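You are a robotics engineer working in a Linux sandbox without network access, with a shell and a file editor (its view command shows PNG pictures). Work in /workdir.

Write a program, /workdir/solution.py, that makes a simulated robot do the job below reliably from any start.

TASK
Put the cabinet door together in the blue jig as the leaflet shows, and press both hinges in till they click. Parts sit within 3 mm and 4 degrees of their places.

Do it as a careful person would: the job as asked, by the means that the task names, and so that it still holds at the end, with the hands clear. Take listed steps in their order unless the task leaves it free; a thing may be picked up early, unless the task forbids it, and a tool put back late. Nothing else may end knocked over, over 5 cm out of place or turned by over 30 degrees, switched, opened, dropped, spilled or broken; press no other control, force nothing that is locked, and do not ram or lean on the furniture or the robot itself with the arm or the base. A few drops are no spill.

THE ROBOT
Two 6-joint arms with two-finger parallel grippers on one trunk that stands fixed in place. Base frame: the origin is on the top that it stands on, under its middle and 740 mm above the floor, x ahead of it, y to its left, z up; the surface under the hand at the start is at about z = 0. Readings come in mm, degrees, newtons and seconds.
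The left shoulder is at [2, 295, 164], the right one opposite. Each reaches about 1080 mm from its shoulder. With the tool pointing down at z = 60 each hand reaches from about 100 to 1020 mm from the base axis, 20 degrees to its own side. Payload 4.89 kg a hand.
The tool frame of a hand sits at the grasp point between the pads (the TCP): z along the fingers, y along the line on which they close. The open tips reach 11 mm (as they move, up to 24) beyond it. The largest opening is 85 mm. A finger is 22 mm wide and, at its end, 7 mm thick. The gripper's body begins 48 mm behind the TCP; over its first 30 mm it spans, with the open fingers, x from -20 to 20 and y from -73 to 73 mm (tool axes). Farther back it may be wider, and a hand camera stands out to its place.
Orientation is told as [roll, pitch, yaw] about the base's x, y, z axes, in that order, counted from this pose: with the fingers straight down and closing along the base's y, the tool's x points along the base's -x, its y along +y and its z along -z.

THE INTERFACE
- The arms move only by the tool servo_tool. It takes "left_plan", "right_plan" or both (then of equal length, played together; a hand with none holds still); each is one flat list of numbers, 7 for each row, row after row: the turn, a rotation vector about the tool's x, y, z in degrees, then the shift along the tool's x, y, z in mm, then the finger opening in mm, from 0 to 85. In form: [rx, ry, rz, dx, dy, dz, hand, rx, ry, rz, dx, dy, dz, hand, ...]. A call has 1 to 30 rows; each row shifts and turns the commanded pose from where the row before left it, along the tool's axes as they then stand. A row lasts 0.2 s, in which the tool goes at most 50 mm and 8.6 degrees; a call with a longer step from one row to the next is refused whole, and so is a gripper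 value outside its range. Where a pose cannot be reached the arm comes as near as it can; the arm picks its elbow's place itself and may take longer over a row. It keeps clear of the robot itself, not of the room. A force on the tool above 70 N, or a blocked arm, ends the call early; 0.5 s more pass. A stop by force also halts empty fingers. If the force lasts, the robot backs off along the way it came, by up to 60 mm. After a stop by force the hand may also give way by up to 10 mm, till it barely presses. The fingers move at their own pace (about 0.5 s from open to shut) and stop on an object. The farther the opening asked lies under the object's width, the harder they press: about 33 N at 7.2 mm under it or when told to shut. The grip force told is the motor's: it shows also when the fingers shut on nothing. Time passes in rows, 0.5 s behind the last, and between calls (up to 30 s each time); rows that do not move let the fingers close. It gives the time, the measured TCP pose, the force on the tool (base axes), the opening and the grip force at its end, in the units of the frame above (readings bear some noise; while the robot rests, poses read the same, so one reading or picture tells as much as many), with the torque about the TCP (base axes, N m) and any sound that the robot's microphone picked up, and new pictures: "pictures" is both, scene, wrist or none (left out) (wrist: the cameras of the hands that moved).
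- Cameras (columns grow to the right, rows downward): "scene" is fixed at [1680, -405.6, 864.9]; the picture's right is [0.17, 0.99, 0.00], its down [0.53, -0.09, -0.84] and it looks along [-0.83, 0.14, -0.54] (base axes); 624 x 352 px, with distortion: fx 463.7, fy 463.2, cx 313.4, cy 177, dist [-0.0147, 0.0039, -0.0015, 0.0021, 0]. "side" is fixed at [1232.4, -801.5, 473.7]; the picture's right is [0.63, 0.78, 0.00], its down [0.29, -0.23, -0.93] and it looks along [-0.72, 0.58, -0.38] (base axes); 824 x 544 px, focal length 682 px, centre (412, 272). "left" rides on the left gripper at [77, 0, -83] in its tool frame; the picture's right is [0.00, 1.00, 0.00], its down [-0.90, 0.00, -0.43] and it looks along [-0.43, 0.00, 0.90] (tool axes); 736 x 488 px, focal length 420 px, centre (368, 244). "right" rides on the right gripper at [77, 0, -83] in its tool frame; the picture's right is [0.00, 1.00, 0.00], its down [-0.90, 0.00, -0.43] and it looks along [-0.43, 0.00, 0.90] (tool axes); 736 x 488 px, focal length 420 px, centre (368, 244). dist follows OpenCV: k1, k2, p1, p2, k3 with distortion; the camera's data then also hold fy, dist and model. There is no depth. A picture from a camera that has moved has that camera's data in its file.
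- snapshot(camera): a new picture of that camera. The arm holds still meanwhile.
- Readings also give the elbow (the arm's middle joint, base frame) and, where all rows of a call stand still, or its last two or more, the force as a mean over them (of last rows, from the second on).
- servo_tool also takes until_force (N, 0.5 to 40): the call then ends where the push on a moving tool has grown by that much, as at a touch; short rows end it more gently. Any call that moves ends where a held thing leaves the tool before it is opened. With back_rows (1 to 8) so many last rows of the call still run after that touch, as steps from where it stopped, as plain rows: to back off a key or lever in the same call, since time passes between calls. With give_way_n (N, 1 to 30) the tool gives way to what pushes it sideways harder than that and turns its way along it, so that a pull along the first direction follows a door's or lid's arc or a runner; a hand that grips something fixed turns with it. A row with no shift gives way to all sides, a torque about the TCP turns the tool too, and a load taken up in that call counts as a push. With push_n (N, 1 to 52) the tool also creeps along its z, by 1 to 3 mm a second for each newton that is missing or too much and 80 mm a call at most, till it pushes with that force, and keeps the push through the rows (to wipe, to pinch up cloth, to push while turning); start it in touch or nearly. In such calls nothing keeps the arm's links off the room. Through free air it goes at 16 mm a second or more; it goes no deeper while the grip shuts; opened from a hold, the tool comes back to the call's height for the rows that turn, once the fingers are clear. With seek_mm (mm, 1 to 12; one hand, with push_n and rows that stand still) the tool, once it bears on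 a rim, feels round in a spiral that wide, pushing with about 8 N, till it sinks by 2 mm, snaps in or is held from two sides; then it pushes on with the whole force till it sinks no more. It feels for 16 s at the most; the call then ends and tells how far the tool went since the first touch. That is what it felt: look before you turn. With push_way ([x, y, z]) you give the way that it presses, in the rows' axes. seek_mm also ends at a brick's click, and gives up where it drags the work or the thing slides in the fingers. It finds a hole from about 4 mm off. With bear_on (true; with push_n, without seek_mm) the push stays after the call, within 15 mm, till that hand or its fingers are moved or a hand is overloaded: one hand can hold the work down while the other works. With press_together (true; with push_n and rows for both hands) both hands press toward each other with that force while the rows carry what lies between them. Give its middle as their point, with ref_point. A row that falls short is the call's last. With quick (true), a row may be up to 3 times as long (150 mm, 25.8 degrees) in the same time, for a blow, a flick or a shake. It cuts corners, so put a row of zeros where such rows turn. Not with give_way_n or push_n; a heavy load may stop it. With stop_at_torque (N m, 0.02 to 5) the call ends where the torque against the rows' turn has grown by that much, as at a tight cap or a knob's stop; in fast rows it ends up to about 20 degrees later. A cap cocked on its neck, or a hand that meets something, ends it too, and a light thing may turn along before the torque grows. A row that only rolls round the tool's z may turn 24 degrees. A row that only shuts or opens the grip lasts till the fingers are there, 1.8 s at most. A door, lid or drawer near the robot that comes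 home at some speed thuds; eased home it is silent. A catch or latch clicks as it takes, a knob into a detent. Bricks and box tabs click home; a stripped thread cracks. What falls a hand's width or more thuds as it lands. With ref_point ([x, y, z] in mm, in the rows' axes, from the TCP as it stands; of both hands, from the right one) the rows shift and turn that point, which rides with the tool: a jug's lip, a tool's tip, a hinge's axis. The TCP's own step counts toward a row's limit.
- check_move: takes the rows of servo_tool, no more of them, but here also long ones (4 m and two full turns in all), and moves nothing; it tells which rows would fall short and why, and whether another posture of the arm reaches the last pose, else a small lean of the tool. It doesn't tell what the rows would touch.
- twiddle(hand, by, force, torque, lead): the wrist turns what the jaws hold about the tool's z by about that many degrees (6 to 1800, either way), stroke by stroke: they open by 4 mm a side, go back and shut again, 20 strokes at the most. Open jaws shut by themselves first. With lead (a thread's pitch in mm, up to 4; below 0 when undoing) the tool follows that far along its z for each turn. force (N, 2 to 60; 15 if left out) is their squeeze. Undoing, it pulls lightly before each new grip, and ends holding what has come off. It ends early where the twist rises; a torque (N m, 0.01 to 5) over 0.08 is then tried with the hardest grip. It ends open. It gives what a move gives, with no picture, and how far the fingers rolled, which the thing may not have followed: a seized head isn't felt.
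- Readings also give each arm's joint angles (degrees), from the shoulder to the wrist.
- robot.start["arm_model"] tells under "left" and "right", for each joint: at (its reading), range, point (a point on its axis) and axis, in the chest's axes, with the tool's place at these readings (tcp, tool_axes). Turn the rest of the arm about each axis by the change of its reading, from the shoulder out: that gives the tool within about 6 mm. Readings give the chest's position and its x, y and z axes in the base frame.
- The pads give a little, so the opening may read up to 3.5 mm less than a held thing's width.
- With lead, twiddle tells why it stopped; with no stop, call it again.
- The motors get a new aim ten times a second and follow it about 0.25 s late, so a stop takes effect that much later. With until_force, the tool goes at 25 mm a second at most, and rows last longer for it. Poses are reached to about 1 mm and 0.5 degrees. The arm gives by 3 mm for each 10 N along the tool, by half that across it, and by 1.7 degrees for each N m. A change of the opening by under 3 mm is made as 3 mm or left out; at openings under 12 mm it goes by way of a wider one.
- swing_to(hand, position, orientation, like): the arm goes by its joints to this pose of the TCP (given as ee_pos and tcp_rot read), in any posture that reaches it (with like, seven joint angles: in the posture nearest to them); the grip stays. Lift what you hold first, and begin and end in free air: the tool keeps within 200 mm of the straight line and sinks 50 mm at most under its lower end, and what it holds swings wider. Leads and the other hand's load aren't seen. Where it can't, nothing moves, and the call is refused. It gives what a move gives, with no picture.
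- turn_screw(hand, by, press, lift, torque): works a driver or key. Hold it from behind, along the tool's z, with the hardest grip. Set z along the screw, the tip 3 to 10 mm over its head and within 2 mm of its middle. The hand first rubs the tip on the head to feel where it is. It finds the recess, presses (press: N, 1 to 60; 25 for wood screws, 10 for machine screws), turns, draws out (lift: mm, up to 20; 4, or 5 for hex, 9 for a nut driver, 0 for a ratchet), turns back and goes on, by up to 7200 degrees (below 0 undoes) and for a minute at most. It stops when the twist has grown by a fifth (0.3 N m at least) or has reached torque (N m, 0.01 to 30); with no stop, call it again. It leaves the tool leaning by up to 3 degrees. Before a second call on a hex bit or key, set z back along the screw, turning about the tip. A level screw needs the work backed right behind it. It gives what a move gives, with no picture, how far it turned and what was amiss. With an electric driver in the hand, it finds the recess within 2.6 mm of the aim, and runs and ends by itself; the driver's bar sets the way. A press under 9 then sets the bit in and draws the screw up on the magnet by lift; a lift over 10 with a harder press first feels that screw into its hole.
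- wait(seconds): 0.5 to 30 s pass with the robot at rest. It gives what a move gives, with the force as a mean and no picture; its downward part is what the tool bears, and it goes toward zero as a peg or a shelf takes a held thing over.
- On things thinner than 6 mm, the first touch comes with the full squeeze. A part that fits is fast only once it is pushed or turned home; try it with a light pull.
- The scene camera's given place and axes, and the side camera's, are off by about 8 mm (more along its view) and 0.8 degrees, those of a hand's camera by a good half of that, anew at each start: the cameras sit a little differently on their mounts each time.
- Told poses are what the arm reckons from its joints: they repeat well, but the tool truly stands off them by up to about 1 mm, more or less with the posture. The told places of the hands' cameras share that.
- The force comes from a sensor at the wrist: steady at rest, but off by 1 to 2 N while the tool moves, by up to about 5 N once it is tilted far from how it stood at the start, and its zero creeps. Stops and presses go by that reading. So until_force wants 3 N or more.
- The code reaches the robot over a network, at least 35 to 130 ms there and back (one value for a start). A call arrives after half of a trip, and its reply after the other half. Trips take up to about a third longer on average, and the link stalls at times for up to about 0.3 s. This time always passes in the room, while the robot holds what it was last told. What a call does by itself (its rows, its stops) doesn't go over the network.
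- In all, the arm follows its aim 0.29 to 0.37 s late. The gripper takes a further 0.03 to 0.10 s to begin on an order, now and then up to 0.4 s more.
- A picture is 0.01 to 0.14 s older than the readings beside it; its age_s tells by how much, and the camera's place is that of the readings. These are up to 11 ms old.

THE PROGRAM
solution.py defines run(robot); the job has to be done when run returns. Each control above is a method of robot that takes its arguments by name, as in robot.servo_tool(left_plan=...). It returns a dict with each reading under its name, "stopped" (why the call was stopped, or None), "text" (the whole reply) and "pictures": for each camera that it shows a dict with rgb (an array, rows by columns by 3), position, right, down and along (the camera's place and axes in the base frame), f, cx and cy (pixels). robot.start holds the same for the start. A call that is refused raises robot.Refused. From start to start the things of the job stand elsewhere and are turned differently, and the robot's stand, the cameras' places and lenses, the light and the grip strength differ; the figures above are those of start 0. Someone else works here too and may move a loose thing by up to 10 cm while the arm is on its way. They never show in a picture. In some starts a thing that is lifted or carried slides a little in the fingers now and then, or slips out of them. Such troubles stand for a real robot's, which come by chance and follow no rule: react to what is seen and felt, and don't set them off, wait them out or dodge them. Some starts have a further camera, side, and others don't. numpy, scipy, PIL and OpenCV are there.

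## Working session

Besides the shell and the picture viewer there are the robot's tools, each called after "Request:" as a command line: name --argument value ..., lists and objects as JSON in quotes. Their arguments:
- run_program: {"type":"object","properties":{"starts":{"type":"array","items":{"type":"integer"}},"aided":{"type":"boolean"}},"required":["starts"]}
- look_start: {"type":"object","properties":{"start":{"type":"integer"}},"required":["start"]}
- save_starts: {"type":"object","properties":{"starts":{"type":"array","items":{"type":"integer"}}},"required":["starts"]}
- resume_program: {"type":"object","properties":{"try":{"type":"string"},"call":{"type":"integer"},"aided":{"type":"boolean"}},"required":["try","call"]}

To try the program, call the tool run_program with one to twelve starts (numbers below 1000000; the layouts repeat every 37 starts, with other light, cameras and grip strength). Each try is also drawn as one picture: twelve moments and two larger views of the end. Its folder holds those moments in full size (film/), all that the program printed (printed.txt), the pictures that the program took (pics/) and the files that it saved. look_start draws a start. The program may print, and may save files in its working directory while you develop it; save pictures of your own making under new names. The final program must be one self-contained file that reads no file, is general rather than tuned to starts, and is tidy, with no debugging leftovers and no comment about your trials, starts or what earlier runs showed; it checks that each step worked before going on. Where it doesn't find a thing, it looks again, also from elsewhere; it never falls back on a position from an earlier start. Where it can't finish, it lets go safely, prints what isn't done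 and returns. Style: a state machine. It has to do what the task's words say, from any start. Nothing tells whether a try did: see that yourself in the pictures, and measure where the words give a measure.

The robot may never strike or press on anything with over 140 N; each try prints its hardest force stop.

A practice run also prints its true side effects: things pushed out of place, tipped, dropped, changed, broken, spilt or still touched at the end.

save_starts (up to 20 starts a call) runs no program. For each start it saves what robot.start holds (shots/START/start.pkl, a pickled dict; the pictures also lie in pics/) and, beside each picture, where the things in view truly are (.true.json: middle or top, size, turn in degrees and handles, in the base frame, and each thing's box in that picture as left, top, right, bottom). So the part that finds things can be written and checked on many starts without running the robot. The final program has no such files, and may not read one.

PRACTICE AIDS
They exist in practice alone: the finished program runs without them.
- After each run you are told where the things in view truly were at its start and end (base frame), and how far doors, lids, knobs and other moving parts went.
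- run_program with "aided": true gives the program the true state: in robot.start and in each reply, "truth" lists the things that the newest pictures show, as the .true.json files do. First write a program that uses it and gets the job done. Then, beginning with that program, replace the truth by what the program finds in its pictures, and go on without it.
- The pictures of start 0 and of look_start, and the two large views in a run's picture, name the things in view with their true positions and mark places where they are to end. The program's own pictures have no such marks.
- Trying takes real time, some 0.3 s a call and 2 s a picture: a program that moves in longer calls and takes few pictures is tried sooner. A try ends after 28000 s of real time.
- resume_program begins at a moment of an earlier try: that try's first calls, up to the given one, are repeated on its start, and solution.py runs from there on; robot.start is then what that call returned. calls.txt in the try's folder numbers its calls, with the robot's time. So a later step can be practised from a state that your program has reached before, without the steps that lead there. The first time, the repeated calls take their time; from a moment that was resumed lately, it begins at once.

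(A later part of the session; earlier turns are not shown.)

```bash
cd /workdir; cat src/p5_arm.py
```

```text
# ---------------------------------------------------------------- moving

STIFFNESS = 6.6         # N for each mm that the tool gives sideways
SENSOR = 0.135          # m from the wrist's force sensor to the TCP


class Trouble(Exception):
    """A step did not work."""


class Arm:
    """One arm with its gripper and camera."""

    def __init__(self, cell, hand):
        self.cell, self.hand = cell, hand
        self.linkage = Linkage(hand, cell.robot.start)
        self.aim = self.tool            # the commanded pose
        self.asked = 85.0               # the commanded opening
        self.held = self.grasp = self.width = None      # the part, its pose in the tool's frame, the opening
        self.stopped, self.claims, self.rest = None, (), np.zeros((2, 3))

    def reading(self, name):
        return np.array(self.cell.readings[f'{self.hand}_{name}'], float)

    @property
    def tool(self):
        turned = Rotation.from_euler('xyz', self.reading('tcp_rot'), degrees=True)
        return pose(turned.as_matrix(), self.reading('ee_pos')) @ DOWN

    @property
    def opening(self):
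        return float(np.clip(self.reading('opening'), 0, 85))

    @property
    def felt(self):
        """The force and the torque on the tool beyond those at the last taring."""
        return np.array([self.reading('ft_force'), self.reading('ft_torque')]) - self.rest

    @property
    def joints(self):
        return np.delete(self.reading('joint angles'), 2)

    @property
    def is_parked(self):
        return gap(self.tool, PARKED[self.hand])[0] < 10

    @property
    def mate(self):
        return self.cell.arms[HANDS[self.hand == 'left']]

    def balls(self, T=None):
        """Balls that fill the arm as it stands, or with its tool at this pose."""
        q, T = (self.joints, self.tool) if T is None else (self.linkage.joints(T), T)
        hand = gripper_balls(self.opening)
        links = np.zeros((0, 4)) if np.isnan(q).any() else self.linkage.balls(q)[0]
        return np.vstack([links, np.c_[moved(T, hand[:, :3]), hand[:, 3]]])

    @contextlib.contextmanager
    def supposed(self, *tools):
        """Lets the other arm plan as if this one stood at these tool poses."""
        before, self.claims = self.claims, tools
        try:
            yield
        finally:
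            self.claims = before

    def alone(self):
        """Lets this arm plan as if the other one were parked."""
        return self.mate.supposed(PARKED[self.mate.hand])

    def play(self, poses, **options):
        """One call that leads the commanded pose through these poses, a row for each."""
        chain = np.concatenate([self.aim[None], poses])
        steps = to_step(inv(chain[:-1]) @ chain[1:])
        rows = np.c_[steps[:, 3:], steps[:, :3], np.full(len(steps), self.asked)]
        reply = self.cell.call('servo_tool', **{f'{self.hand}_plan': rows.ravel().tolist()}, **options)
        self.stopped = reply['stopped'] or next((key for key in reply if 'out of reach' in key or 'leant' in key), None)
        self.aim = self.tool if self.stopped else poses[-1]
        if self.stopped and "row's line" in self.stopped:
            line = np.concatenate([between(a, b, np.linspace(0, 1, 21)) for a, b in zip(chain, chain[1:])])
            self.aim = line[np.add(*gap(line, self.tool)).argmin()]
        if self.held:
            self.held.pose = self.tool @ self.grasp
            if self.opening < self.width - 4:
                part, self.width = self.held, self.opening
                if self.opening < 2.5 or 'left the tool' in str(self.stopped):
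                    self.held = part.pose = None
                raise Trouble(f'the {part.kind} slipped in the {self.hand} hand')
        return not self.stopped

    def follow(self, way, pace, turn_pace, **options):
        """Goes through closely spaced poses, easing in and out; the paces are per row."""
        way = np.concatenate([self.aim[None], way])
        distance, angle = gap(way[:-1], way[1:])
        done = np.r_[0, np.cumsum(np.maximum(distance / pace, angle / turn_pace) + 1e-6)]
        legs = int(np.ceil(done[-1] / 25))
        length = done[-1] / legs
        count = int(np.ceil(length)) + (4 if pace > 5 else 0)
        speeds = np.minimum(np.minimum(np.arange(1, count + 1), np.arange(count, 0, -1)), 4 if pace > 5 else 1)
        for leg in range(legs):
            marks = np.interp((leg + np.cumsum(speeds) / speeds.sum()) * length, done, np.arange(len(way)))
            before = np.minimum(marks.astype(int), len(way) - 2)
            poses = np.stack([between(way[i], way[i + 1], m - i) for i, m in zip(before, marks)])
            if not self.play(poses, **options):
                return False
        return True

    def slide(self, T, pace=10.0, **options):
        """Goes straight to a pose; tells whether it got there unstopped."""
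        return self.follow(between(self.aim, T, np.linspace(0, 1, 9)[1:]), pace, min(pace / 2, 6), **options)

    def feel(self, T, force=6.0, pace=2.0):
        """Goes slowly to a pose, stopping at a touch; tells whether it got there."""
        return self.slide(T, pace, until_force=force)

    def nudge(self, change):
        """Moves the commanded pose a short way, by a change in the base frame, and rests to read the force."""
        T = change @ self.aim
        rows = 1 + int(gap(self.aim, T)[0] / 3)
        self.play(between(self.aim, T, np.minimum(np.arange(1, rows + 4) / rows, 1)))

    def tare(self):
        self.play(np.stack([self.aim] * 5))
        self.rest = self.rest + self.felt

    def steer(self, T, point, axis):
        """Brings a point of the tool's frame to where a pose puts it, above all along one axis.

        The arm moves in small jumps, so this takes some tries.  It doesn't fight a touch.
        """
        tries = []
        for _ in range(6):
            off = moved(self.tool, point[None])[0] - moved(T, point[None])[0] - self.felt[0] / STIFFNESS
            tilt = gap(self.tool, T)[1] / 0.45
            tries.append((max(abs(off @ axis) / 0.3, np.linalg.norm(off) / 1.1, tilt), self.aim))
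            if tries[-1][0] < 1:
                return
            self.nudge(T @ inv(self.tool) if tilt > 1 and len(tries) < 3 else shift(-off))
        self.nudge(min(tries, key=lambda one: one[0])[1] @ inv(self.aim))

    def settle(self, T, within=0.9):
        """In free air: takes up what the measured pose is off by."""
        for _ in range(2):
            distance, angle = gap(self.tool, T)
            if distance < within and angle < 0.35:
                return
            self.aim = self.tool
            self.slide(T)

    def grip(self, opening):
        self.asked = float(np.clip(opening, 0, 85))
        self.play(np.stack([self.aim] * 4))

    def let_go(self):
        self.held = None
        self.grip(self.opening + 14)
        self.withdraw()

    def withdraw(self):
        self.feel(self.aim @ shift(0, 0, -BACKING[-1]), 10, 5)

    def travel(self, T, legs=None):
        """Goes to a pose by a free way."""
        legs = legs or self.cell.space(self).route(self.tool, T)
        if not legs:
            raise Trouble(f'no free way for the {self.hand} arm')
        amiss = shift(T[:3, 3] - self.linkage.tool(legs[-1])[-1, :3, 3])
        for leg in legs:
            if not self.follow(amiss @ self.linkage.tool(leg[1:]), *((28, 6) if self.held else (42, 7.5))):
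                raise Trouble(f'the {self.hand} arm did not get through: {self.stopped}')
        self.settle(T, 1.5)


class Cell:
    """The robot and what it knows of the things around it."""

    def __init__(self, robot):
        self.robot, self.readings = robot, robot.start
        self.arms = {hand: Arm(self, hand) for hand in HANDS}
        self.mounts = {hand: np.eye(4) for hand in HANDS}
        self.kit = Thing('kit')
        self.parts = []
        self.unknown = None             # the space of things that are not found yet
        self.clicks = 0

    def call(self, control, **arguments):
        try:
            self.readings = getattr(self.robot, control)(**arguments)
        except self.robot.Refused as refusal:
            raise Trouble(f'{control} was refused: {refusal}')
        self.clicks += any(sound in str(self.readings.get('heard')) for sound in ('snap', 'click'))
        return self.readings

    def things(self, without=()):
        return [self.kit] + [p for p in self.parts if p.pose is not None and p not in without]

    def space(self, arm, opening=None, without=(), load=None):
        """The room for an arm, with what it holds or with the given points as its load."""
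        fixed = (TABLE + LEAFLET_SPACE).at(self.kit.pose)
        if self.unknown:
            fixed = fixed + self.unknown
        if load is None:
            load = moved(arm.grasp, arm.held.shape.feelers) if arm.held else NO_LOAD
        solids = solids_of(self.things((arm.held, *without)), fixed)
        neighbour = np.vstack([arm.mate.balls(T) for T in arm.mate.claims or [None]])
        return Space(arm.linkage, solids, neighbour, arm.opening if opening is None else opening, load, self.kit.pose)

    def blockers(self, camera):
        """The camera's own fingers, in its frame, and balls for the rest of the robot."""
        balls = np.vstack([arm.balls() for arm in self.arms.values() if arm.hand != camera])
        if camera not in HANDS:
            return None, balls
        arm = self.arms[camera]
        fingers = Solids.around(gripper_clouds(arm.opening)).at(inv(CAMERA @ self.mounts[camera]))
        return fingers, np.vstack([balls, arm.balls()[:26]])

    def view(self, camera, picture=None):
        picture = picture or self.robot.snapshot(camera=camera)['pictures'][camera]
        return View(picture, camera, self.mounts.get(camera, np.eye(4)), *self.blockers(camera))

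    def first_view(self, arm, tools):
        """A picture from the first of these tool poses that the arm gets to; None if there is none."""
        space = self.space(arm)
        for T in tools[:6]:
            legs = space.route(arm.tool, T)
            if legs:
                arm.travel(T, legs)
                return self.view(arm.hand)
        return None

    def look_from(self, arm, eye, target, down):
        """A picture from the free pose nearest to the wished one (kit frame)."""
        spread = np.linspace(0.01, 1, 400)[:, None]
        eyes = np.add(eye, RNG.normal(size=(400, 3)) * spread * 70)
        downs = down + RNG.normal(size=(400, 3)) * spread * 0.5
        along = unit(target - eyes)
        tools = self.kit.pose @ axes(along, np.cross(downs, along), eyes) @ inv(CAMERA)
        return self.first_view(arm, tools[self.space(arm).clearance(arm.linkage.joints(tools, JOINT_SPARE)) > 20])

    def look_at(self, arm, thing, count, focus=None, steepest=0.6, earlier=()):
        """Pictures of a thing, each from where it adds most to what the ones before tell about its pose."""
        views = []
        for _ in range(count):
            view = self.first_view(arm, self.viewpoints(arm, thing, [*earlier, *views], focus, steepest))
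            views += [view] if view else []
        return views

    def viewpoints(self, arm, thing, earlier, focus, steepest):
        points = thing.shape.corners if focus is None else focus
        away = unit(RNG.normal(size=(5000, 3)))
        away = away[away[:, 2] > steepest]
        targets = RNG.dirichlet(np.full(len(points), 1.5 / len(points)), len(away)) @ moved(thing.pose, points)
        eyes = targets + away * (205 + RNG.exponential(60, (len(away), 1)))
        cameras = axes(-away, RNG.normal(size=away.shape), eyes) @ turn(X, -9)
        tools = cameras @ inv(CAMERA)
        q = arm.linkage.joints(tools, JOINT_SPARE)
        effort = abs(q - arm.joints) @ [1, 1, 1, 0.5, 0.5, 0.4]
        some = np.argsort(effort)[:900]
        some = some[self.space(arm, 85).clearance(q[some]) > 22]
        some = RNG.permutation(some[:400])[:150]

        solids, like = solids_of(self.things()), self.robot.start['pictures'][arm.hand]
        known = np.diag(FREE ** -2) + sum(view.knowledge(thing, solids) for view in earlier)
        levers = np.concatenate([np.broadcast_to(np.eye(3), (len(points), 3, 3)),
                                 np.radians(np.cross(points[:, None], np.eye(3)))], 2).reshape(-1, 6)
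        fingers, balls = self.blockers(arm.hand)
        costs = []
        for i in some:
            sight = Sight(cameras[i], (like['f'], like['cx'], like['cy']), like['rgb'].shape[1::-1], fingers, balls[:-26])
            doubt = np.linalg.inv(known + sight.knowledge(thing, solids))
            costs.append(np.log(((levers @ doubt) * levers).sum()) + effort[i] / 700)
        return tools[some[np.argsort(costs)]]

    def park(self, arm):
        """Takes an arm out of the other one's way."""
        if not arm.is_parked:
            arm.travel(PARKED[arm.hand])
```

```bash
cd /workdir; cat src/p4b_search.py; cat dev/dbg.py; cat dev/drop.py
```

```text
# ---------------------------------------------------------------- finding the parts

class Clues:
    """What one picture says about where a part may be: pixels that nothing known explains, and edges."""

    CELL = 4

    def __init__(self, view, kit, known, near=None):
        self.view = view
        self.range = view.pose[2, 3] - 30 if near is None else max(view.local(near)[2], 80)
        columns, rows = view.size // self.CELL
        grid = np.stack(np.meshgrid(np.arange(columns), np.arange(rows)), -1).reshape(-1, 2)
        rays, eye = view.rays((grid + 0.5) * self.CELL - 0.5), view.pose[:3, 3]
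        depth, which = solids_of([kit] + known).hit(eye, rays)
        ground = np.where(which < 0, 3, np.append(KIT_COLOURS, 4)[np.minimum(which, len(KIT_COLOURS))])
        robot = view.robot_hit(rays)
        table = moved(inv(kit.pose), eye + rays * (-eye[2] / np.minimum(rays[:, 2:], -1e-6)))
        beyond = (abs(table[:, 0]) > 640) | (table[:, 1] < -330) | (table[:, 1] > np.where(table[:, 0] < 10, 175, 230))
        ground[(ground == 3) & beyond] = 4
        ground[robot < depth] = 4

        def spread_out(values):
            return cv2.resize(values.reshape(rows, columns), tuple(view.size), interpolation=cv2.INTER_NEAREST)

        red, blue, light = view.tints()
        green = (red < -0.05) & (blue < -0.12) & (light > 3.8)
        if green.sum() < 500:
            red, blue, light = red + 0.17, blue + 0.29, light - 4.8
        else:
            red, blue, light = (c - np.median(c[green]) for c in (red, blue, light))
        unlike = [(np.hypot(red, blue) - 0.13) / 0.05, (0.3 - blue + red) / 0.15,
                  np.maximum((light + 0.1) / 0.15, np.minimum(red - blue - 0.15, light + 0.8) / 0.08),
                  (np.maximum(blue + 0.12, 0) * 0.85 + (0.39 - red) * 0.55 - 0.12) / 0.06, np.zeros_like(red)]
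        self.strange = np.ones_like(red)
        for colour, measure in enumerate(unlike):
            near = cv2.dilate(spread_out((ground == colour).astype(np.uint8)), np.ones((5, 5))) > 0
            self.strange[near] = np.clip(measure[near], -1, self.strange[near])
        self.depth = spread_out(np.minimum(depth, robot).astype(np.float32))

        gx, gy = (cv2.Sobel(np.log(view.image + 12), cv2.CV_32F, *d) / 8 for d in ((1, 0), (0, 1)))
        grain = np.stack([(gy * gy - gx * gx).sum(2), -2 * (gx * gy).sum(2)], -1)
        power = np.linalg.norm(grain, axis=2, keepdims=True)
        self.grains = {0: grain / (power + 0.004)}

    def grain(self, level):
        """The edges' doubled directions, blurred over 2 ** level pixels."""
        if level not in self.grains:
            self.grains[level] = cv2.GaussianBlur(self.grains[0], (0, 0), 2 ** level) * np.hypot(1, 0.7 * 2 ** level)
        return self.grains[level]

    def _sample(self, image, p):
        uv = p[..., :2] / np.maximum(p[..., 2:], 1) * self.view.lens[0] + self.view.lens[1:]
        depth, inside = lookup(self.depth, uv)
        return lookup(image, uv)[0], inside & (p[..., 2] < depth + 8) & (p[..., 2] > 25)

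    def at(self, points):
        value, shown = self._sample(self.strange, self.view.local(points))
        return value * shown

    def merit(self, shape, poses, blur, count):
        """For each pose: how well the shape covers strange pixels, and its edges lie on edges."""
        merits = np.zeros(len(poses))
        middles = moved(poses, shape.middle[None])[:, 0]
        uv, distance = self.view.pixels(middles), self.view.local(middles)[:, 2]
        border = np.ptp(shape.corners, axis=0).max() / 2 * self.view.lens[0] / np.maximum(distance[:, None], 1)
        near = ((uv > -border) & (uv < self.view.size + border)).all(1) & (distance > 0)
        if not near.any():
            return merits
        M = (inv(self.view.pose) @ poses[near]).astype(np.float32)
        turned = M[:, :3, :3].swapaxes(1, 2)
        p = moved(M, shape.skin[:count].astype(np.float32))
        facing = -(shape.normals[:count].astype(np.float32) @ turned * p).sum(2) / np.linalg.norm(p, axis=2)
        value, shown = self._sample(self.strange, p)
        nearness = np.minimum(self.range / np.maximum(p[..., 2], 1), 1.5) ** 2
        cover = (np.maximum(facing, 0) * nearness * value * shown).mean(1)

        some = shape.outline[:count]
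        p, t = moved(M, shape.edges[some].astype(np.float32)), shape.tangents[some].astype(np.float32) @ turned
        front = np.minimum(*((shape.sides[some, k].astype(np.float32) @ turned * p).sum(2) for k in (0, 1))) < 0
        dx, dy = (t[..., k] - p[..., k] / np.maximum(p[..., 2], 1) * t[..., 2] for k in (0, 1))
        length = np.hypot(dx, dy) + 1e-6
        level = int(np.clip(np.round(np.log2(blur * self.view.lens[0] / np.median(distance[near]))), 0, 4))
        grain, shown = self._sample(self.grain(level), p)
        match = np.clip((grain[..., 0] * (dx * dx - dy * dy) + grain[..., 1] * 2 * dx * dy) / length ** 2, -0.2, 0.9)
        merits[near] = 2.5 * cover + 2.5 * ((match - 0.15) * length * front * shown).mean(1)
        return merits


RESTS = {'plain stile': [(Z, 2), (-Z, 2), (Y, 1), (-Y, 1)],
         'bored stile': [(Z, 2), (-Z, 2), (Y, 1), (-Y, 1)],
         'panel': [(Z, 2), (Y, 2)],
         'rail': [(Y, 6), (X, 1), (-X, 1), (Z, 1), (Y + Z, 1), (Z - Y, 1)],
         'hinge': [(Z, 12), (-Z, 2), (Y, 1), (-Y, 1), (X, 1)]}      # a part's upward axis, and how usual it is
TWINS = {'plain stile': [turn(X, 180)], 'bored stile': [turn(X, 180), turn(Y, 180), turn(Z, 180)],
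         'panel': [], 'rail': [turn(Z, 180)], 'hinge': []}           # turns that leave the outline nearly alike
FREE = np.array([8.0] * 3 + [8.0] * 3)


def guesses(kind, rests, clue, count):
    """Resting poses that put the part on strange pixels, along the edges there; and the points at those pixels."""
    shape, view = SHAPES[kind], clue.view
    rows, columns = np.nonzero(cv2.erode(clue.strange, np.ones((4, 4))) > 0.5)
    if not len(rows):
        return np.zeros((0, 4, 4)), np.zeros((0, 3))
    pixels = np.c_[columns, rows][RNG.integers(0, len(rows), count)]
    grain = lookup(clue.grain(3), pixels)[0]
    angle = np.arctan2(grain[:, 1], grain[:, 0]) / 2
    drop, aside = (view.rays(uv) for uv in (pixels, pixels + np.c_[np.cos(angle), np.sin(angle)]))
    drop, aside = (rays / np.minimum(rays[:, 2:], -1e-3) for rays in (drop, aside))
    yaw = np.degrees(np.arctan2(*(aside - drop).T[1::-1])) + 90 * RNG.integers(0, 4, count)
    wild = RNG.random((count, 1)) ** 2 * (0.25 if 'stile' in kind else 1)
    ups, shares = map(np.array, zip(*rests))
    ups = ups[RNG.choice(len(ups), count, p=shares / shares.sum())]
    lean = from_step(RNG.normal(size=(count, 6)) * wild * [0, 0, 0, 22, 22, 25])
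    poses = turn(Z, yaw) @ lean @ inv(axes(ups, np.where(ups[:, :1] == 0, X, Y)))
    floor = RNG.choice([0, 12, 12, 12], count) + RNG.exponential(12, count) * (RNG.random(count) < 0.4)
    poses[:, 2, 3] = floor - moved(poses, shape.corners[::3])[..., 2].min(1)
    spots = moved(poses, shape.skin[RNG.integers(0, len(shape.skin), (count, 3))])
    spots = spots[np.arange(count), spots[..., 2].argmax(1)]
    points = view.pose[:3, 3] + drop * (spots[:, 2:] - view.pose[2, 3])
    return shift(points - spots) @ poses, points


def distinct(poses, count):
    """The first poses that differ from each other."""
    chosen = []
    for T in poses:
        if len(chosen) < count and all(gap(T, U)[0] > 3 or gap(T, U)[1] > 4 for U in chosen):
            chosen.append(T)
    return chosen


def best_fit(kind, poses, clues, hiding, spreads, keep, resting=True):
    """Brings rough poses to fit the pictures; gives the best as a thing."""
    shape, views = SHAPES[kind], [clue.view for clue in clues]
    lever = np.minimum(np.degrees(2.5 / np.sqrt(np.ptp(shape.corners, axis=0) ** 2 @ (1 - np.eye(3)))), 2)

    solids = solids_of(hiding, TABLE.at(hiding[0].pose))
    probes = np.vstack([shape.corners[RNG.permutation(len(shape.corners))[:30]], shape.skin[:20]])

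    def merit(poses, spread, count=90):
        total = sum(clue.merit(shape, poses, 0.8 * spread[0], count) for clue in clues)
        if resting and len(poses) < 3000:
            points = moved(poses, probes)
            height = solids.near(points[:, 0], 320).distance(points).min(1)
            total -= 0.1 * np.maximum(-height - 1 - spread[0] / 2, 0) + 0.03 * np.maximum(height - 5 - spread[0], 0)
        return total

    def polished(T):
        thing = Thing(kind, T, FREE)
        align(views, [thing], [5, 4, 4, 3, 3, 2, 2], hiding=hiding)
        thing.merit = max(merit(thing.pose[None], [1.0], 600)[0], 0) ** 0.5 * thing.support
        return thing

    steps = [s * np.r_[1, 1, 1, lever] for s in spreads]
    things = [polished(T) for T in distinct(climb(poses, merit, steps, keep), 4)]
    best = max(things, key=lambda thing: thing.merit)
    for twin in [np.eye(4)] + TWINS[kind]:
        shaken = best.pose @ twin @ from_step(RNG.normal(size=(12, 6)) * 2 * steps[-1])
        things += [polished(T) for T in [best.pose @ twin] + distinct(climb(shaken, merit, steps[-2:], [12, 6]), 2)]
    top = max(thing.merit for thing in things)
    return max((thing for thing in things if thing.merit >= 0.95 * top), key=lambda thing: thing.evidence)


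def search(kind, views, kit, known, near=None):
    """Looks for a part of this kind among what the known things leave unexplained; None if it isn't there.

    Unless the first fit is a clear one, each way in which the part can rest is tried by itself.
    """
    clues, found = [Clues(view, kit, known, near) for view in views], []
    for rests in [RESTS[kind]] + [[rest] for rest in RESTS[kind]]:
        poses, points = map(np.concatenate, zip(*(guesses(kind, rests, clue, 32000 // len(clues)) for clue in clues)))
        votes, local = np.array([clue.at(points) for clue in clues]), moved(inv(kit.pose), points)
        good = (abs(local[:, 0]) < 620) & (abs(local[:, 1] + 30) < 250)
        if near is not None:
            good &= np.linalg.norm(points[:, :2] - near[:2], axis=1) < 280
        liking = votes.sum(0) + 2 * np.minimum(votes, 0).sum(0) + RNG.normal(size=len(points)) * 1.5
        poses = poses[good][np.argsort(-liking[good])[:8000]]
        if kind == 'panel':
            poses = np.concatenate([poses, [kit.pose @ PANEL_CLIPS]])
        if len(poses):
            thing = best_fit(kind, poses, clues, [kit] + known, [7, 4, 2, 1], [120, 50, 20, 10])
            found += [thing] * bool(is_credible(thing, clues, [kit] + known))
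            if found and found[-1].support > 0.78:
                break
    return max(found, key=lambda thing: thing.merit, default=None)


def refit(part, views, kit, known):
    """The part as these pictures show it near its known pose; None if it isn't there."""
    clues = [Clues(view, kit, known, part.middle) for view in views]
    poses = part.pose @ from_step(RNG.normal(size=(40, 6)) * np.linspace(0, 4, 40)[:, None])
    thing = best_fit(part.kind, poses, clues, [kit] + known, [2, 1], [16, 8])
    return thing if is_credible(thing, clues, [kit] + known, 3) else None


def is_credible(thing, clues, hiding, trust=0):
    """Whether the thing's edges were found, and its faces lie on pixels that nothing else explains.

    trust counts as so many such pixels, for a thing that is expected there.
    """
    points, normals = moved(thing.pose, thing.shape.skin), thing.shape.normals @ thing.pose[:3, :3].T
    solids, votes = solids_of([thing] + hiding), []
    for clue in clues:
        facing = (normals * unit(clue.view.pose[:3, 3] - points)).sum(1)
        votes.append(clue.at(points) * clue.view.shows(points, solids) * facing ** 2)
    thing.cover = (np.maximum(votes, 0).sum() + trust) / max(np.abs(votes).sum() + trust, 2)
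    return thing.seen > 60 and thing.support > 0.62 and thing.cover > (0.5 if thing.kind == 'hinge' else 0.72)


def likeliest(part, poses, views, hiding):
    """Of the part's fits that begin at these poses, the pose that the pictures bear out best."""
    rivals = [Thing(part.kind, T, part.slack) for T in poses]
    for rival in rivals:
        align(views, [rival], [5, 4, 3, 3, 2, 2], hiding=hiding)
    return max(rivals, key=lambda rival: rival.evidence - 1.5 * gap(rival.pose, part.pose)[0]).pose


def slid_poses(part, tool, views, kit, known):
    """The likeliest poses of a held part that may have slid and turned between the fingers."""
    clues = [Clues(view, kit, known, part.middle) for view in views]
    pads, closing = tool @ shift(0, 0, 8), abs(tool[:3, 1] @ part.pose[:3, :3]) > 0.7
    steps = RNG.normal(size=(4000, 6)) * [10, 0, 10, 0, 14, 0]
    lever = np.degrees(2.5 / np.linalg.norm(np.ptp(part.shape.corners, axis=0)))
    poses = climb(pads @ from_step(steps) @ inv(pads) @ part.pose,
                  lambda poses, spread: sum(clue.merit(part.shape, poses, 0.8 * spread.max(), 120) for clue in clues),
                  [s * np.r_[~closing, closing * min(lever, 1)] for s in (3, 1.5, 0.7)], [60, 30, 16])
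    return distinct(poses, 4)


import pickle
np.set_printoptions(precision=2, suppress=True, linewidth=200)
def note(*a):
    with open('log.txt', 'a') as f:
        print(*[('%.2f' % x if isinstance(x, (float, np.floating)) else x) for x in a], file=f)
_print = print
def print(*a, **k):
    _print(*a, **k)
    if 'file' not in k: note('PRINT', *a)
def tell(cell, p):
    T = inv(cell.kit.pose) @ p.pose
    note('  ', p.kind, T[:3, 3].round(1), 'x', T[:3, 0], 'up', T[2, :3], 'sup', p.support, int(p.seen), 'cover', getattr(p, 'cover', 0))
SHOTS = [0]
def shot(cell, views, name, part=None):
    SHOTS[0] += 1
    if not views: return
    things = [t for t in cell.things() if part is None or t.kind != part.kind or gap(t.pose, part.pose)[0] > 25] + ([part] if part else [])
    solids, ims = solids_of(things), []
    for v in views:
        im = np.ascontiguousarray(v.image[..., ::-1].clip(0, 255).astype(np.uint8))
        for t in things:
            P = moved(t.pose, t.shape.edges); P = P[v.shows(P, solids)]
            for u in v.pixels(P):
                cv2.circle(im, tuple(u.round().astype(int)), 0, (0, 0, 255) if t is part else (255, 255, 0) if t.kind == 'kit' else (255, 0, 255), -1)
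        ims.append(im)
    ims += [ims[0] * 0] * (-len(ims) % 3 if len(ims) > 3 else 0)
    cv2.imwrite('d%02d_%s.jpg' % (SHOTS[0], name), np.vstack([np.hstack(ims[i:i + 3]) for i in range(0, len(ims), 3)]), [1, 90])
    pickle.dump(([(v.camera, v.told, v.pose, v.wobble, v.fingers and v.fingers.faces, v.balls) for v in views], [(t.kind, t.pose) for t in cell.things()], part and (part.kind, part.pose)),
                open('d%02d_%s.pkl' % (SHOTS[0], name), 'wb'))
CALLS = [0]
_call = Cell.call
def call(self, *a, **k):
    CALLS[0] += 1
    r = _call(self, *a, **k)
    odd = [l for l in r['text'].split('\n') if l.strip() and not l.startswith(('time_s', 'left_', 'right_', 'left joints allow', 'right joints allow', 'chest'))]
    keys = [x for x in r if not x.startswith(('time_s', 'left_', 'right_', 'left joints allow', 'right joints allow', 'chest', 'text', 'stopped', 'pictures'))]
    if odd or keys: note('   #', CALLS[0], odd, {x: r[x] for x in keys})
    return r
Cell.call = call
_snap = Cell.view
def snap(self, camera, picture=None):
    CALLS[0] += picture is None
    return _snap(self, camera, picture)
Cell.view = snap
def dump(job, state):
    c = job.cell
    if c.kit.pose is None: return
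    ix = lambda p: c.parts.index(p) if p in c.parts else None
    allp = job.places + job.stands
    g = getattr(job, 'grip', None)
    d = dict(state=state, kit=c.kit.pose, mounts=c.mounts, parts=[(p.kind, p.pose) for p in c.parts], fitted=[ix(p.part) for p in job.places],
             arms={h: (a.aim, a.asked, ix(a.held), a.grasp, a.width) for h, a in c.arms.items()}, part=ix(job.part), worker=job.worker.hand,
             target=job.target and allp.index(job.target), place=job.place and allp.index(job.place), grip=g and dict(g.__dict__, onward=g.onward and dict(g.onward.__dict__, onward=None)), origin=job.origin, rests={h: a.rest for h, a in c.arms.items()},
             alike=getattr(job, 'alike', None), then=getattr(job, 'then', None) and job.then.__name__,
             clicked=[p.clicked for p in job.places], clicks=c.clicks, trail=job.trail)
    pickle.dump(d, open('s%03d_%s.pkl' % (CALLS[0], state), 'wb'))
def run(robot):
    if 'RESUME' not in globals():
        return Job(robot).run()
    import base64
    d = pickle.loads(base64.b64decode(RESUME)); CALLS[0] = d['call']
    start = dict(robot.start); start['arm_model'] = d['arm_model']
    start['pictures'] = {h: dict(p, rgb=np.zeros((488, 736, 3), np.uint8)) for h, p in d['pictures'].items()}
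    robot.start = start
    job = Job(robot); c = job.cell; allp = job.places + job.stands
    c.kit.pose, c.mounts, c.parts = d['kit'], d['mounts'], [Thing(*p) for p in d['parts']]
    at = lambda L, i: None if i is None else L[i]
    for p, i in zip(job.places, d['fitted']): p.part = at(c.parts, i)
    for h, (aim, asked, held, grasp, width) in d.get('arms', {}).items():
        a = c.arms[h]; a.aim, a.asked, a.held, a.grasp, a.width = aim, asked, at(c.parts, held), grasp, width
    job.part, job.target, job.place, job.alike = at(c.parts, d.get('part')), at(allp, d.get('target')), at(allp, d.get('place')), d.get('alike')
    job.worker, job.origin = c.arms[d.get('worker', 'right')], d.get('origin')
    mk = lambda g: g and GRIPS['hinge'][0].but(**dict(g, onward=mk(g.get('onward'))))
    job.grip = mk(d.get('grip'))
    for h, r in d.get('rests', {}).items(): c.arms[h].rest = r
    if d.get('then'): job.then = getattr(job, d['then'])
    for p, k in zip(job.places, d.get('clicked', [])): p.clicked = k
    job.in_doubt = False
    c.clicks, job.trail = d.get('clicks', 0), d.get('trail', [])
    first = getattr(job, d['state'])
    def once():
        del job.survey
        return first
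    job.survey = once
    job.run()


class DropJob(Job):
    """drops the panel on its way, and stands it in its clips again"""
    drops, armed = 0, False
    def choose(self):
        cell = self.cell
        self.worker, self.setbacks = cell.arms['right'], 0
        cell.park(self.watcher)
        if self.in_doubt:
            return self.survey
        self.part, self.target = self.loose('panel')[0], self.panel
        self.armed = gap(self.part.pose[None] @ np.array(ALIKE['panel']), self.goal(self.clips))[1].min() < 8 and abs(self.part.pose[2, 3] - 73.5) < 5
        if self.armed:
            self.plans.clear()
        if self.armed and (self.drops >= 3 or CALLS[0] > 230):
            return None
        return self.locate
    def options(self):
        if self.armed:
            yield self.panel, self.line_up, placeable, self.goals(self.panel)
        else:
            yield self.clips, self.line_up, placeable, self.goals(self.clips)
            yield self.clips, self.hand_over, passable, self.goals(self.clips)
    def release(self):
        Job.release(self)
        return self.choose
    def carry(self):
        if not self.armed:
            return Job.carry(self)
        arm, (T, gates) = self.worker, self.grip.goal
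        rng = np.random.default_rng(int(abs(self.cell.kit.pose[0, 3]) * 1e4) + self.drops)
        way = arm.linkage.tool(np.vstack(self.cell.space(arm).route(arm.tool, shift(gates[0]) @ T @ inv(arm.grasp))))
        length = np.r_[0, np.cumsum(gap(way[:-1], way[1:])[0])]
        n = np.searchsorted(length, rng.uniform(10, min(length[-1] - 20, 430)))
        tilt = from_step(rng.normal(size=6) * [2, 3, 0, 2.5, 2, 1])
        arm.follow(np.concatenate([way[1:n], [way[n] @ tilt]]), 28, 6)
        note('DROP', to_step(inv(self.cell.kit.pose) @ self.part.pose))
        self.drops += 1
        arm.held = self.part.pose = None
        arm.grip(25)
        raise Trouble('dropped on purpose')
    def finish(self):
        for arm in self.cell.arms.values():
            if arm.held:
                arm.let_go()
    def recover(self):
        self.fails = getattr(self, 'fails', 0) + 1
        if self.fails > self.drops + 1:
            return None
        return Job.recover(self)
def run(robot):
    DropJob(robot).run()
```

```bash
cd /workdir; ls runs | tail -5; ls runs/029* | head -30
```

```text
029_start4
029_start5
029_start6
029_start7
029_start8
runs/029_start0:
calls.txt
d01_survey.jpg
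d01_survey.pkl
d02_locate.jpg
d02_locate.pkl
d03_survey.jpg
d03_survey.pkl
d04_locate.jpg
d04_locate.pkl
d05_locate.jpg
d05_locate.pkl
d06_measure.jpg
d06_measure.pkl
film
film.png
log.txt
pics
printed.txt
s020_choose.pkl
s020_locate.pkl
s025_plan.pkl
s025_take.pkl
s036_carry.pkl
s038_recover.pkl
s038_survey.pkl
s064_choose.pkl
s064_locate.pkl
s069_locate.pkl
s069_plan.pkl
```

```bash
cd /workdir; sed -i "s/'chest', 'text', 'stopped', 'pictures'))\]/'chest', 'text', 'stopped', 'pictures', 'truth'))]/" dev/dbg.py; for s in 1 2 3 4; do echo "=== $s"; grep -v "truth\|hardest" runs/029_start$s/log.txt | grep -v "^   \(plain\|bored\|rail\|hinge\)\|^lead\|^jitter\|^kit\|^bores" | cut -c1-210 | tail -48; done
```

```text
=== 1
gripped 5.90 [ 0.1 -0.4  0.5] [ 0.19 -0.23 -0.4   0.02 -0.08  0.14]
STATE carry 132.20 40
DROP [ 294.51   34.83  174.1     4.88   -6.88 -179.55]
PRINT carry: dropped on purpose
STATE recover 136.40 42
STATE survey 136.40 42
   panel [299.9 106.3  27.3] x [ 1.    0.02 -0.  ] up [-0.    0.98  0.21] sup 0.94 1055 cover 0
STATE choose 186.50 66
STATE locate 186.50 66
   panel [299.4 105.8  26.3] x [1.   0.02 0.  ] up [0.   0.98 0.22] sup 0.76 444 cover 1.00
STATE plan 223.80 70
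plan right line_up 1.83 29.60 [-0.   0.  66.4] [ 0.  0. -1.] [-1.  0. -0.] [295.   40.   73.5   0.   -0.   -0. ] [-26.   0.   0.]
STATE take 223.80 70
there panel 0.48 153.00 0.97 [ 0.85 -0.47 -0.61  0.2  -0.37  0.01]
again the panel has moved
STATE locate 233.40 74
   panel [300.  105.2  25.9] x [ 1.    0.02 -0.01] up [-0.01  0.98  0.21] sup 0.79 333 cover 0.99
STATE plan 251.30 80
plan right line_up 1.63 29.60 [-35.    0.   75.4] [ 0.  0. -1.] [1. 0. 0.] [295.   40.   73.5   0.   -0.   -0. ] [-26.   0.   0.]
STATE take 251.30 80
there panel 0.58 145.07 1.00 [-0.8  -0.11 -0.64  0.   -0.28  0.1 ]
again the panel has moved
STATE locate 260.40 84
   panel [300.2 105.6  26.6] x [ 1.    0.02 -0.01] up [-0.01  0.98  0.22] sup 0.79 368 cover 1.00
STATE plan 274.30 90
plan right line_up 2.26 29.60 [35.   0.  75.4] [ 0.  0. -1.] [1. 0. 0.] [295.   40.   73.5   0.   -0.   -0. ] [-26.   0.   0.]
STATE take 274.30 90
there panel 0.58 172.65 1.00 [-0.36 -1.02 -0.22  0.63 -0.17  0.17]
again the panel has moved
STATE locate 285.30 93
   panel [300.1 105.6  25.9] x [ 1.    0.02 -0.01] up [-0.01  0.98  0.22] sup 0.92 435 cover 1.00
STATE plan 297.80 100
plan right line_up 2.40 29.60 [35.   0.  75.4] [ 0.  0. -1.] [1. 0. 0.] [295.   40.   73.5   0.   -0.   -0. ] [-26.   0.   0.]
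STATE take 297.80 100
there panel 0.58 171.80 1.00 [-0.48 -0.46 -0.29  0.63 -0.04 -0.05]
again the panel has moved
STATE locate 305.50 103
   panel [300.1 106.   26.1] x [ 1.    0.02 -0.01] up [-0.01  0.98  0.22] sup 0.93 380 cover 1.00
STATE plan 316.90 108
plan right line_up 3.48 29.60 [-0.   0.  66.4] [ 0.  0. -1.] [-1.  0. -0.] [295.   40.   73.5   0.   -0.   -0. ] [-26.   0.   0.]
STATE take 316.90 108
there panel 0.49 154.00 0.98 [ 0.91 -0.76 -0.44  0.28 -0.01  0.35]
again the panel has moved
PRINT take: the panel has moved
STATE recover 328.80 112
STATE survey 328.80 112
PRINT survey: no free way for the right arm
STATE recover 328.80 112
=== 2
STATE survey 0.00 0
   panel [295.1  40.2  73.8] x [1. 0. 0.] up [0. 0. 1.] sup 0.96 933 cover 0
STATE choose 62.20 25
STATE locate 62.20 25
   panel [295.   40.3  73.1] x [ 1. -0.  0.] up [0.   0.01 1.  ] sup 0.76 299 cover 0.95
STATE plan 105.20 32
plan right line_up 4.57 29.60 [-0.   0.  24.4] [ 0.  0. -1.] [-1.  0. -0.] [  0.  40. 133.  -0.  -0.   0.] [0. 0. 0.]
STATE take 105.20 32
there panel 0.99 80.00 1.00 [-0.   -0.45 -0.33  0.01  0.02  0.12]
there panel 0.98 78.00 1.00 [-0.   -0.64  2.3  -0.59  0.44  0.1 ]
gripped 6.10 [ 0.5 -0.3  0.4] [-0.02 -0.26  0.53  0.1  -0.15 -0.29]
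STATE carry 127.90 42
DROP [290.28  42.01 155.59   2.6    2.98   1.84]
PRINT carry: dropped on purpose
STATE recover 131.90 44
STATE survey 131.90 44
   panel [287.   39.6  73.8] x [1. 0. 0.] up [0. 0. 1.] sup 0.94 956 cover 0
STATE choose 204.10 73
STATE locate 204.10 73
   panel [287.2  39.7  73.5] x [1. 0. 0.] up [0.   0.01 1.  ] sup 0.75 352 cover 0.96
STATE plan 243.00 78
plan right line_up 4.57 29.60 [-0.   0.  24.4] [ 0.  0. -1.] [-1.  0. -0.] [ -0.  40. 133.  -0.   0.   0.] [0. 0. 0.]
STATE take 243.00 78
there panel 0.94 80.00 1.00 [-0.   -0.32 -1.39 -0.03 -0.33  0.14]
there panel 0.99 68.00 0.93 [-0.   -0.52  2.28 -0.35  0.58  0.03]
gripped 6.10 [-0.2 -1.   0. ] [-0.51 -0.14 -0.68 -0.33  0.17 -0.19]
STATE carry 265.10 88
DROP [170.51  29.59 298.65  -0.31   2.78   0.41]
PRINT carry: dropped on purpose
STATE recover 271.10 90
STATE survey 271.10 90
missing ['a panel']
missing ['a panel']
PRINT survey: not found: a panel
STATE recover 498.90 162
STATE survey 542.30 167
missing ['a panel']
missing ['a panel']
PRINT survey: not found: a panel
STATE recover 785.20 243
=== 3
STATE survey 0.00 0
   panel [295.   40.1  73.7] x [-1.  0. -0.] up [-0. -0.  1.] sup 0.89 956 cover 0
STATE choose 72.30 29
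STATE locate 72.30 29
   panel [294.6  40.6  72.8] x [-1. -0. -0.] up [-0.   -0.01  1.  ] sup 0.80 316 cover 0.97
STATE plan 117.10 35
plan right line_up 4.57 29.60 [-0.   0.  24.4] [ 0.  0. -1.] [-1.  0. -0.] [ -0.  40. 133.  -0.  -0.  -0.] [0. 0. 0.]
STATE take 117.10 35
there panel 0.93 74.00 1.00 [-0.    0.52 -0.89 -0.19 -0.05  0.33]
there panel 1.00 30.00 1.00 [ 0.   -0.1  -3.27  0.07 -0.77 -0.16]
gripped 6.10 [-0.8 -0.1  0.1] [-0.38  0.18 -0.01 -0.21  0.19  0.08]
STATE carry 140.20 45
DROP [296.41  46.75 292.67  -0.19  -3.41 179.23]
PRINT carry: dropped on purpose
STATE recover 145.50 47
STATE survey 145.50 47
missing ['a hinge']
missing ['a hinge']
PRINT survey: not found: a hinge
STATE recover 358.20 109
STATE survey 401.80 114
missing ['a hinge']
missing ['a hinge']
PRINT survey: not found: a hinge
STATE recover 610.00 176
=== 4
STATE survey 0.00 0
   panel [295.1  40.1  73.9] x [-1. -0. -0.] up [-0. -0.  1.] sup 0.93 921 cover 0
STATE choose 57.50 25
STATE locate 57.50 25
   panel [295.3  40.7  75. ] x [-1.  0. -0.] up [-0.  0.  1.] sup 0.73 199 cover 0.95
again the panel is not made out
STATE locate 100.80 30
   panel [294.9  40.5  73.5] x [-1.  0. -0.] up [-0. -0.  1.] sup 0.76 393 cover 0.95
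STATE plan 116.20 36
plan right line_up 4.57 29.60 [-0.   0.  24.4] [ 0.  0. -1.] [-1.  0. -0.] [ -0.  40. 133.  -0.  -0.  -0.] [0. 0. 0.]
STATE take 116.20 36
there panel 0.98 101.53 1.00 [ 0.06  0.26 -2.06  0.49 -0.43  0.35]
there panel 0.98 53.00 1.00 [ 0.01 -0.07 -4.51  0.62 -1.31  0.41]
gripped 6.10 [-0.4 -0.4  0.9] [ 0.44 -0.39  0.32 -0.23  0.11 -0.18]
STATE carry 141.80 47
DROP [292.3   36.54 149.93  -2.58   7.49 179.6 ]
PRINT carry: dropped on purpose
STATE recover 146.00 49
STATE survey 146.00 49
missing ['a hinge']
missing ['a hinge']
PRINT survey: not found: a hinge
STATE recover 351.00 113
STATE survey 351.00 113
missing ['a hinge']
missing ['a hinge']
PRINT survey: not found: a hinge
STATE recover 581.90 176
```

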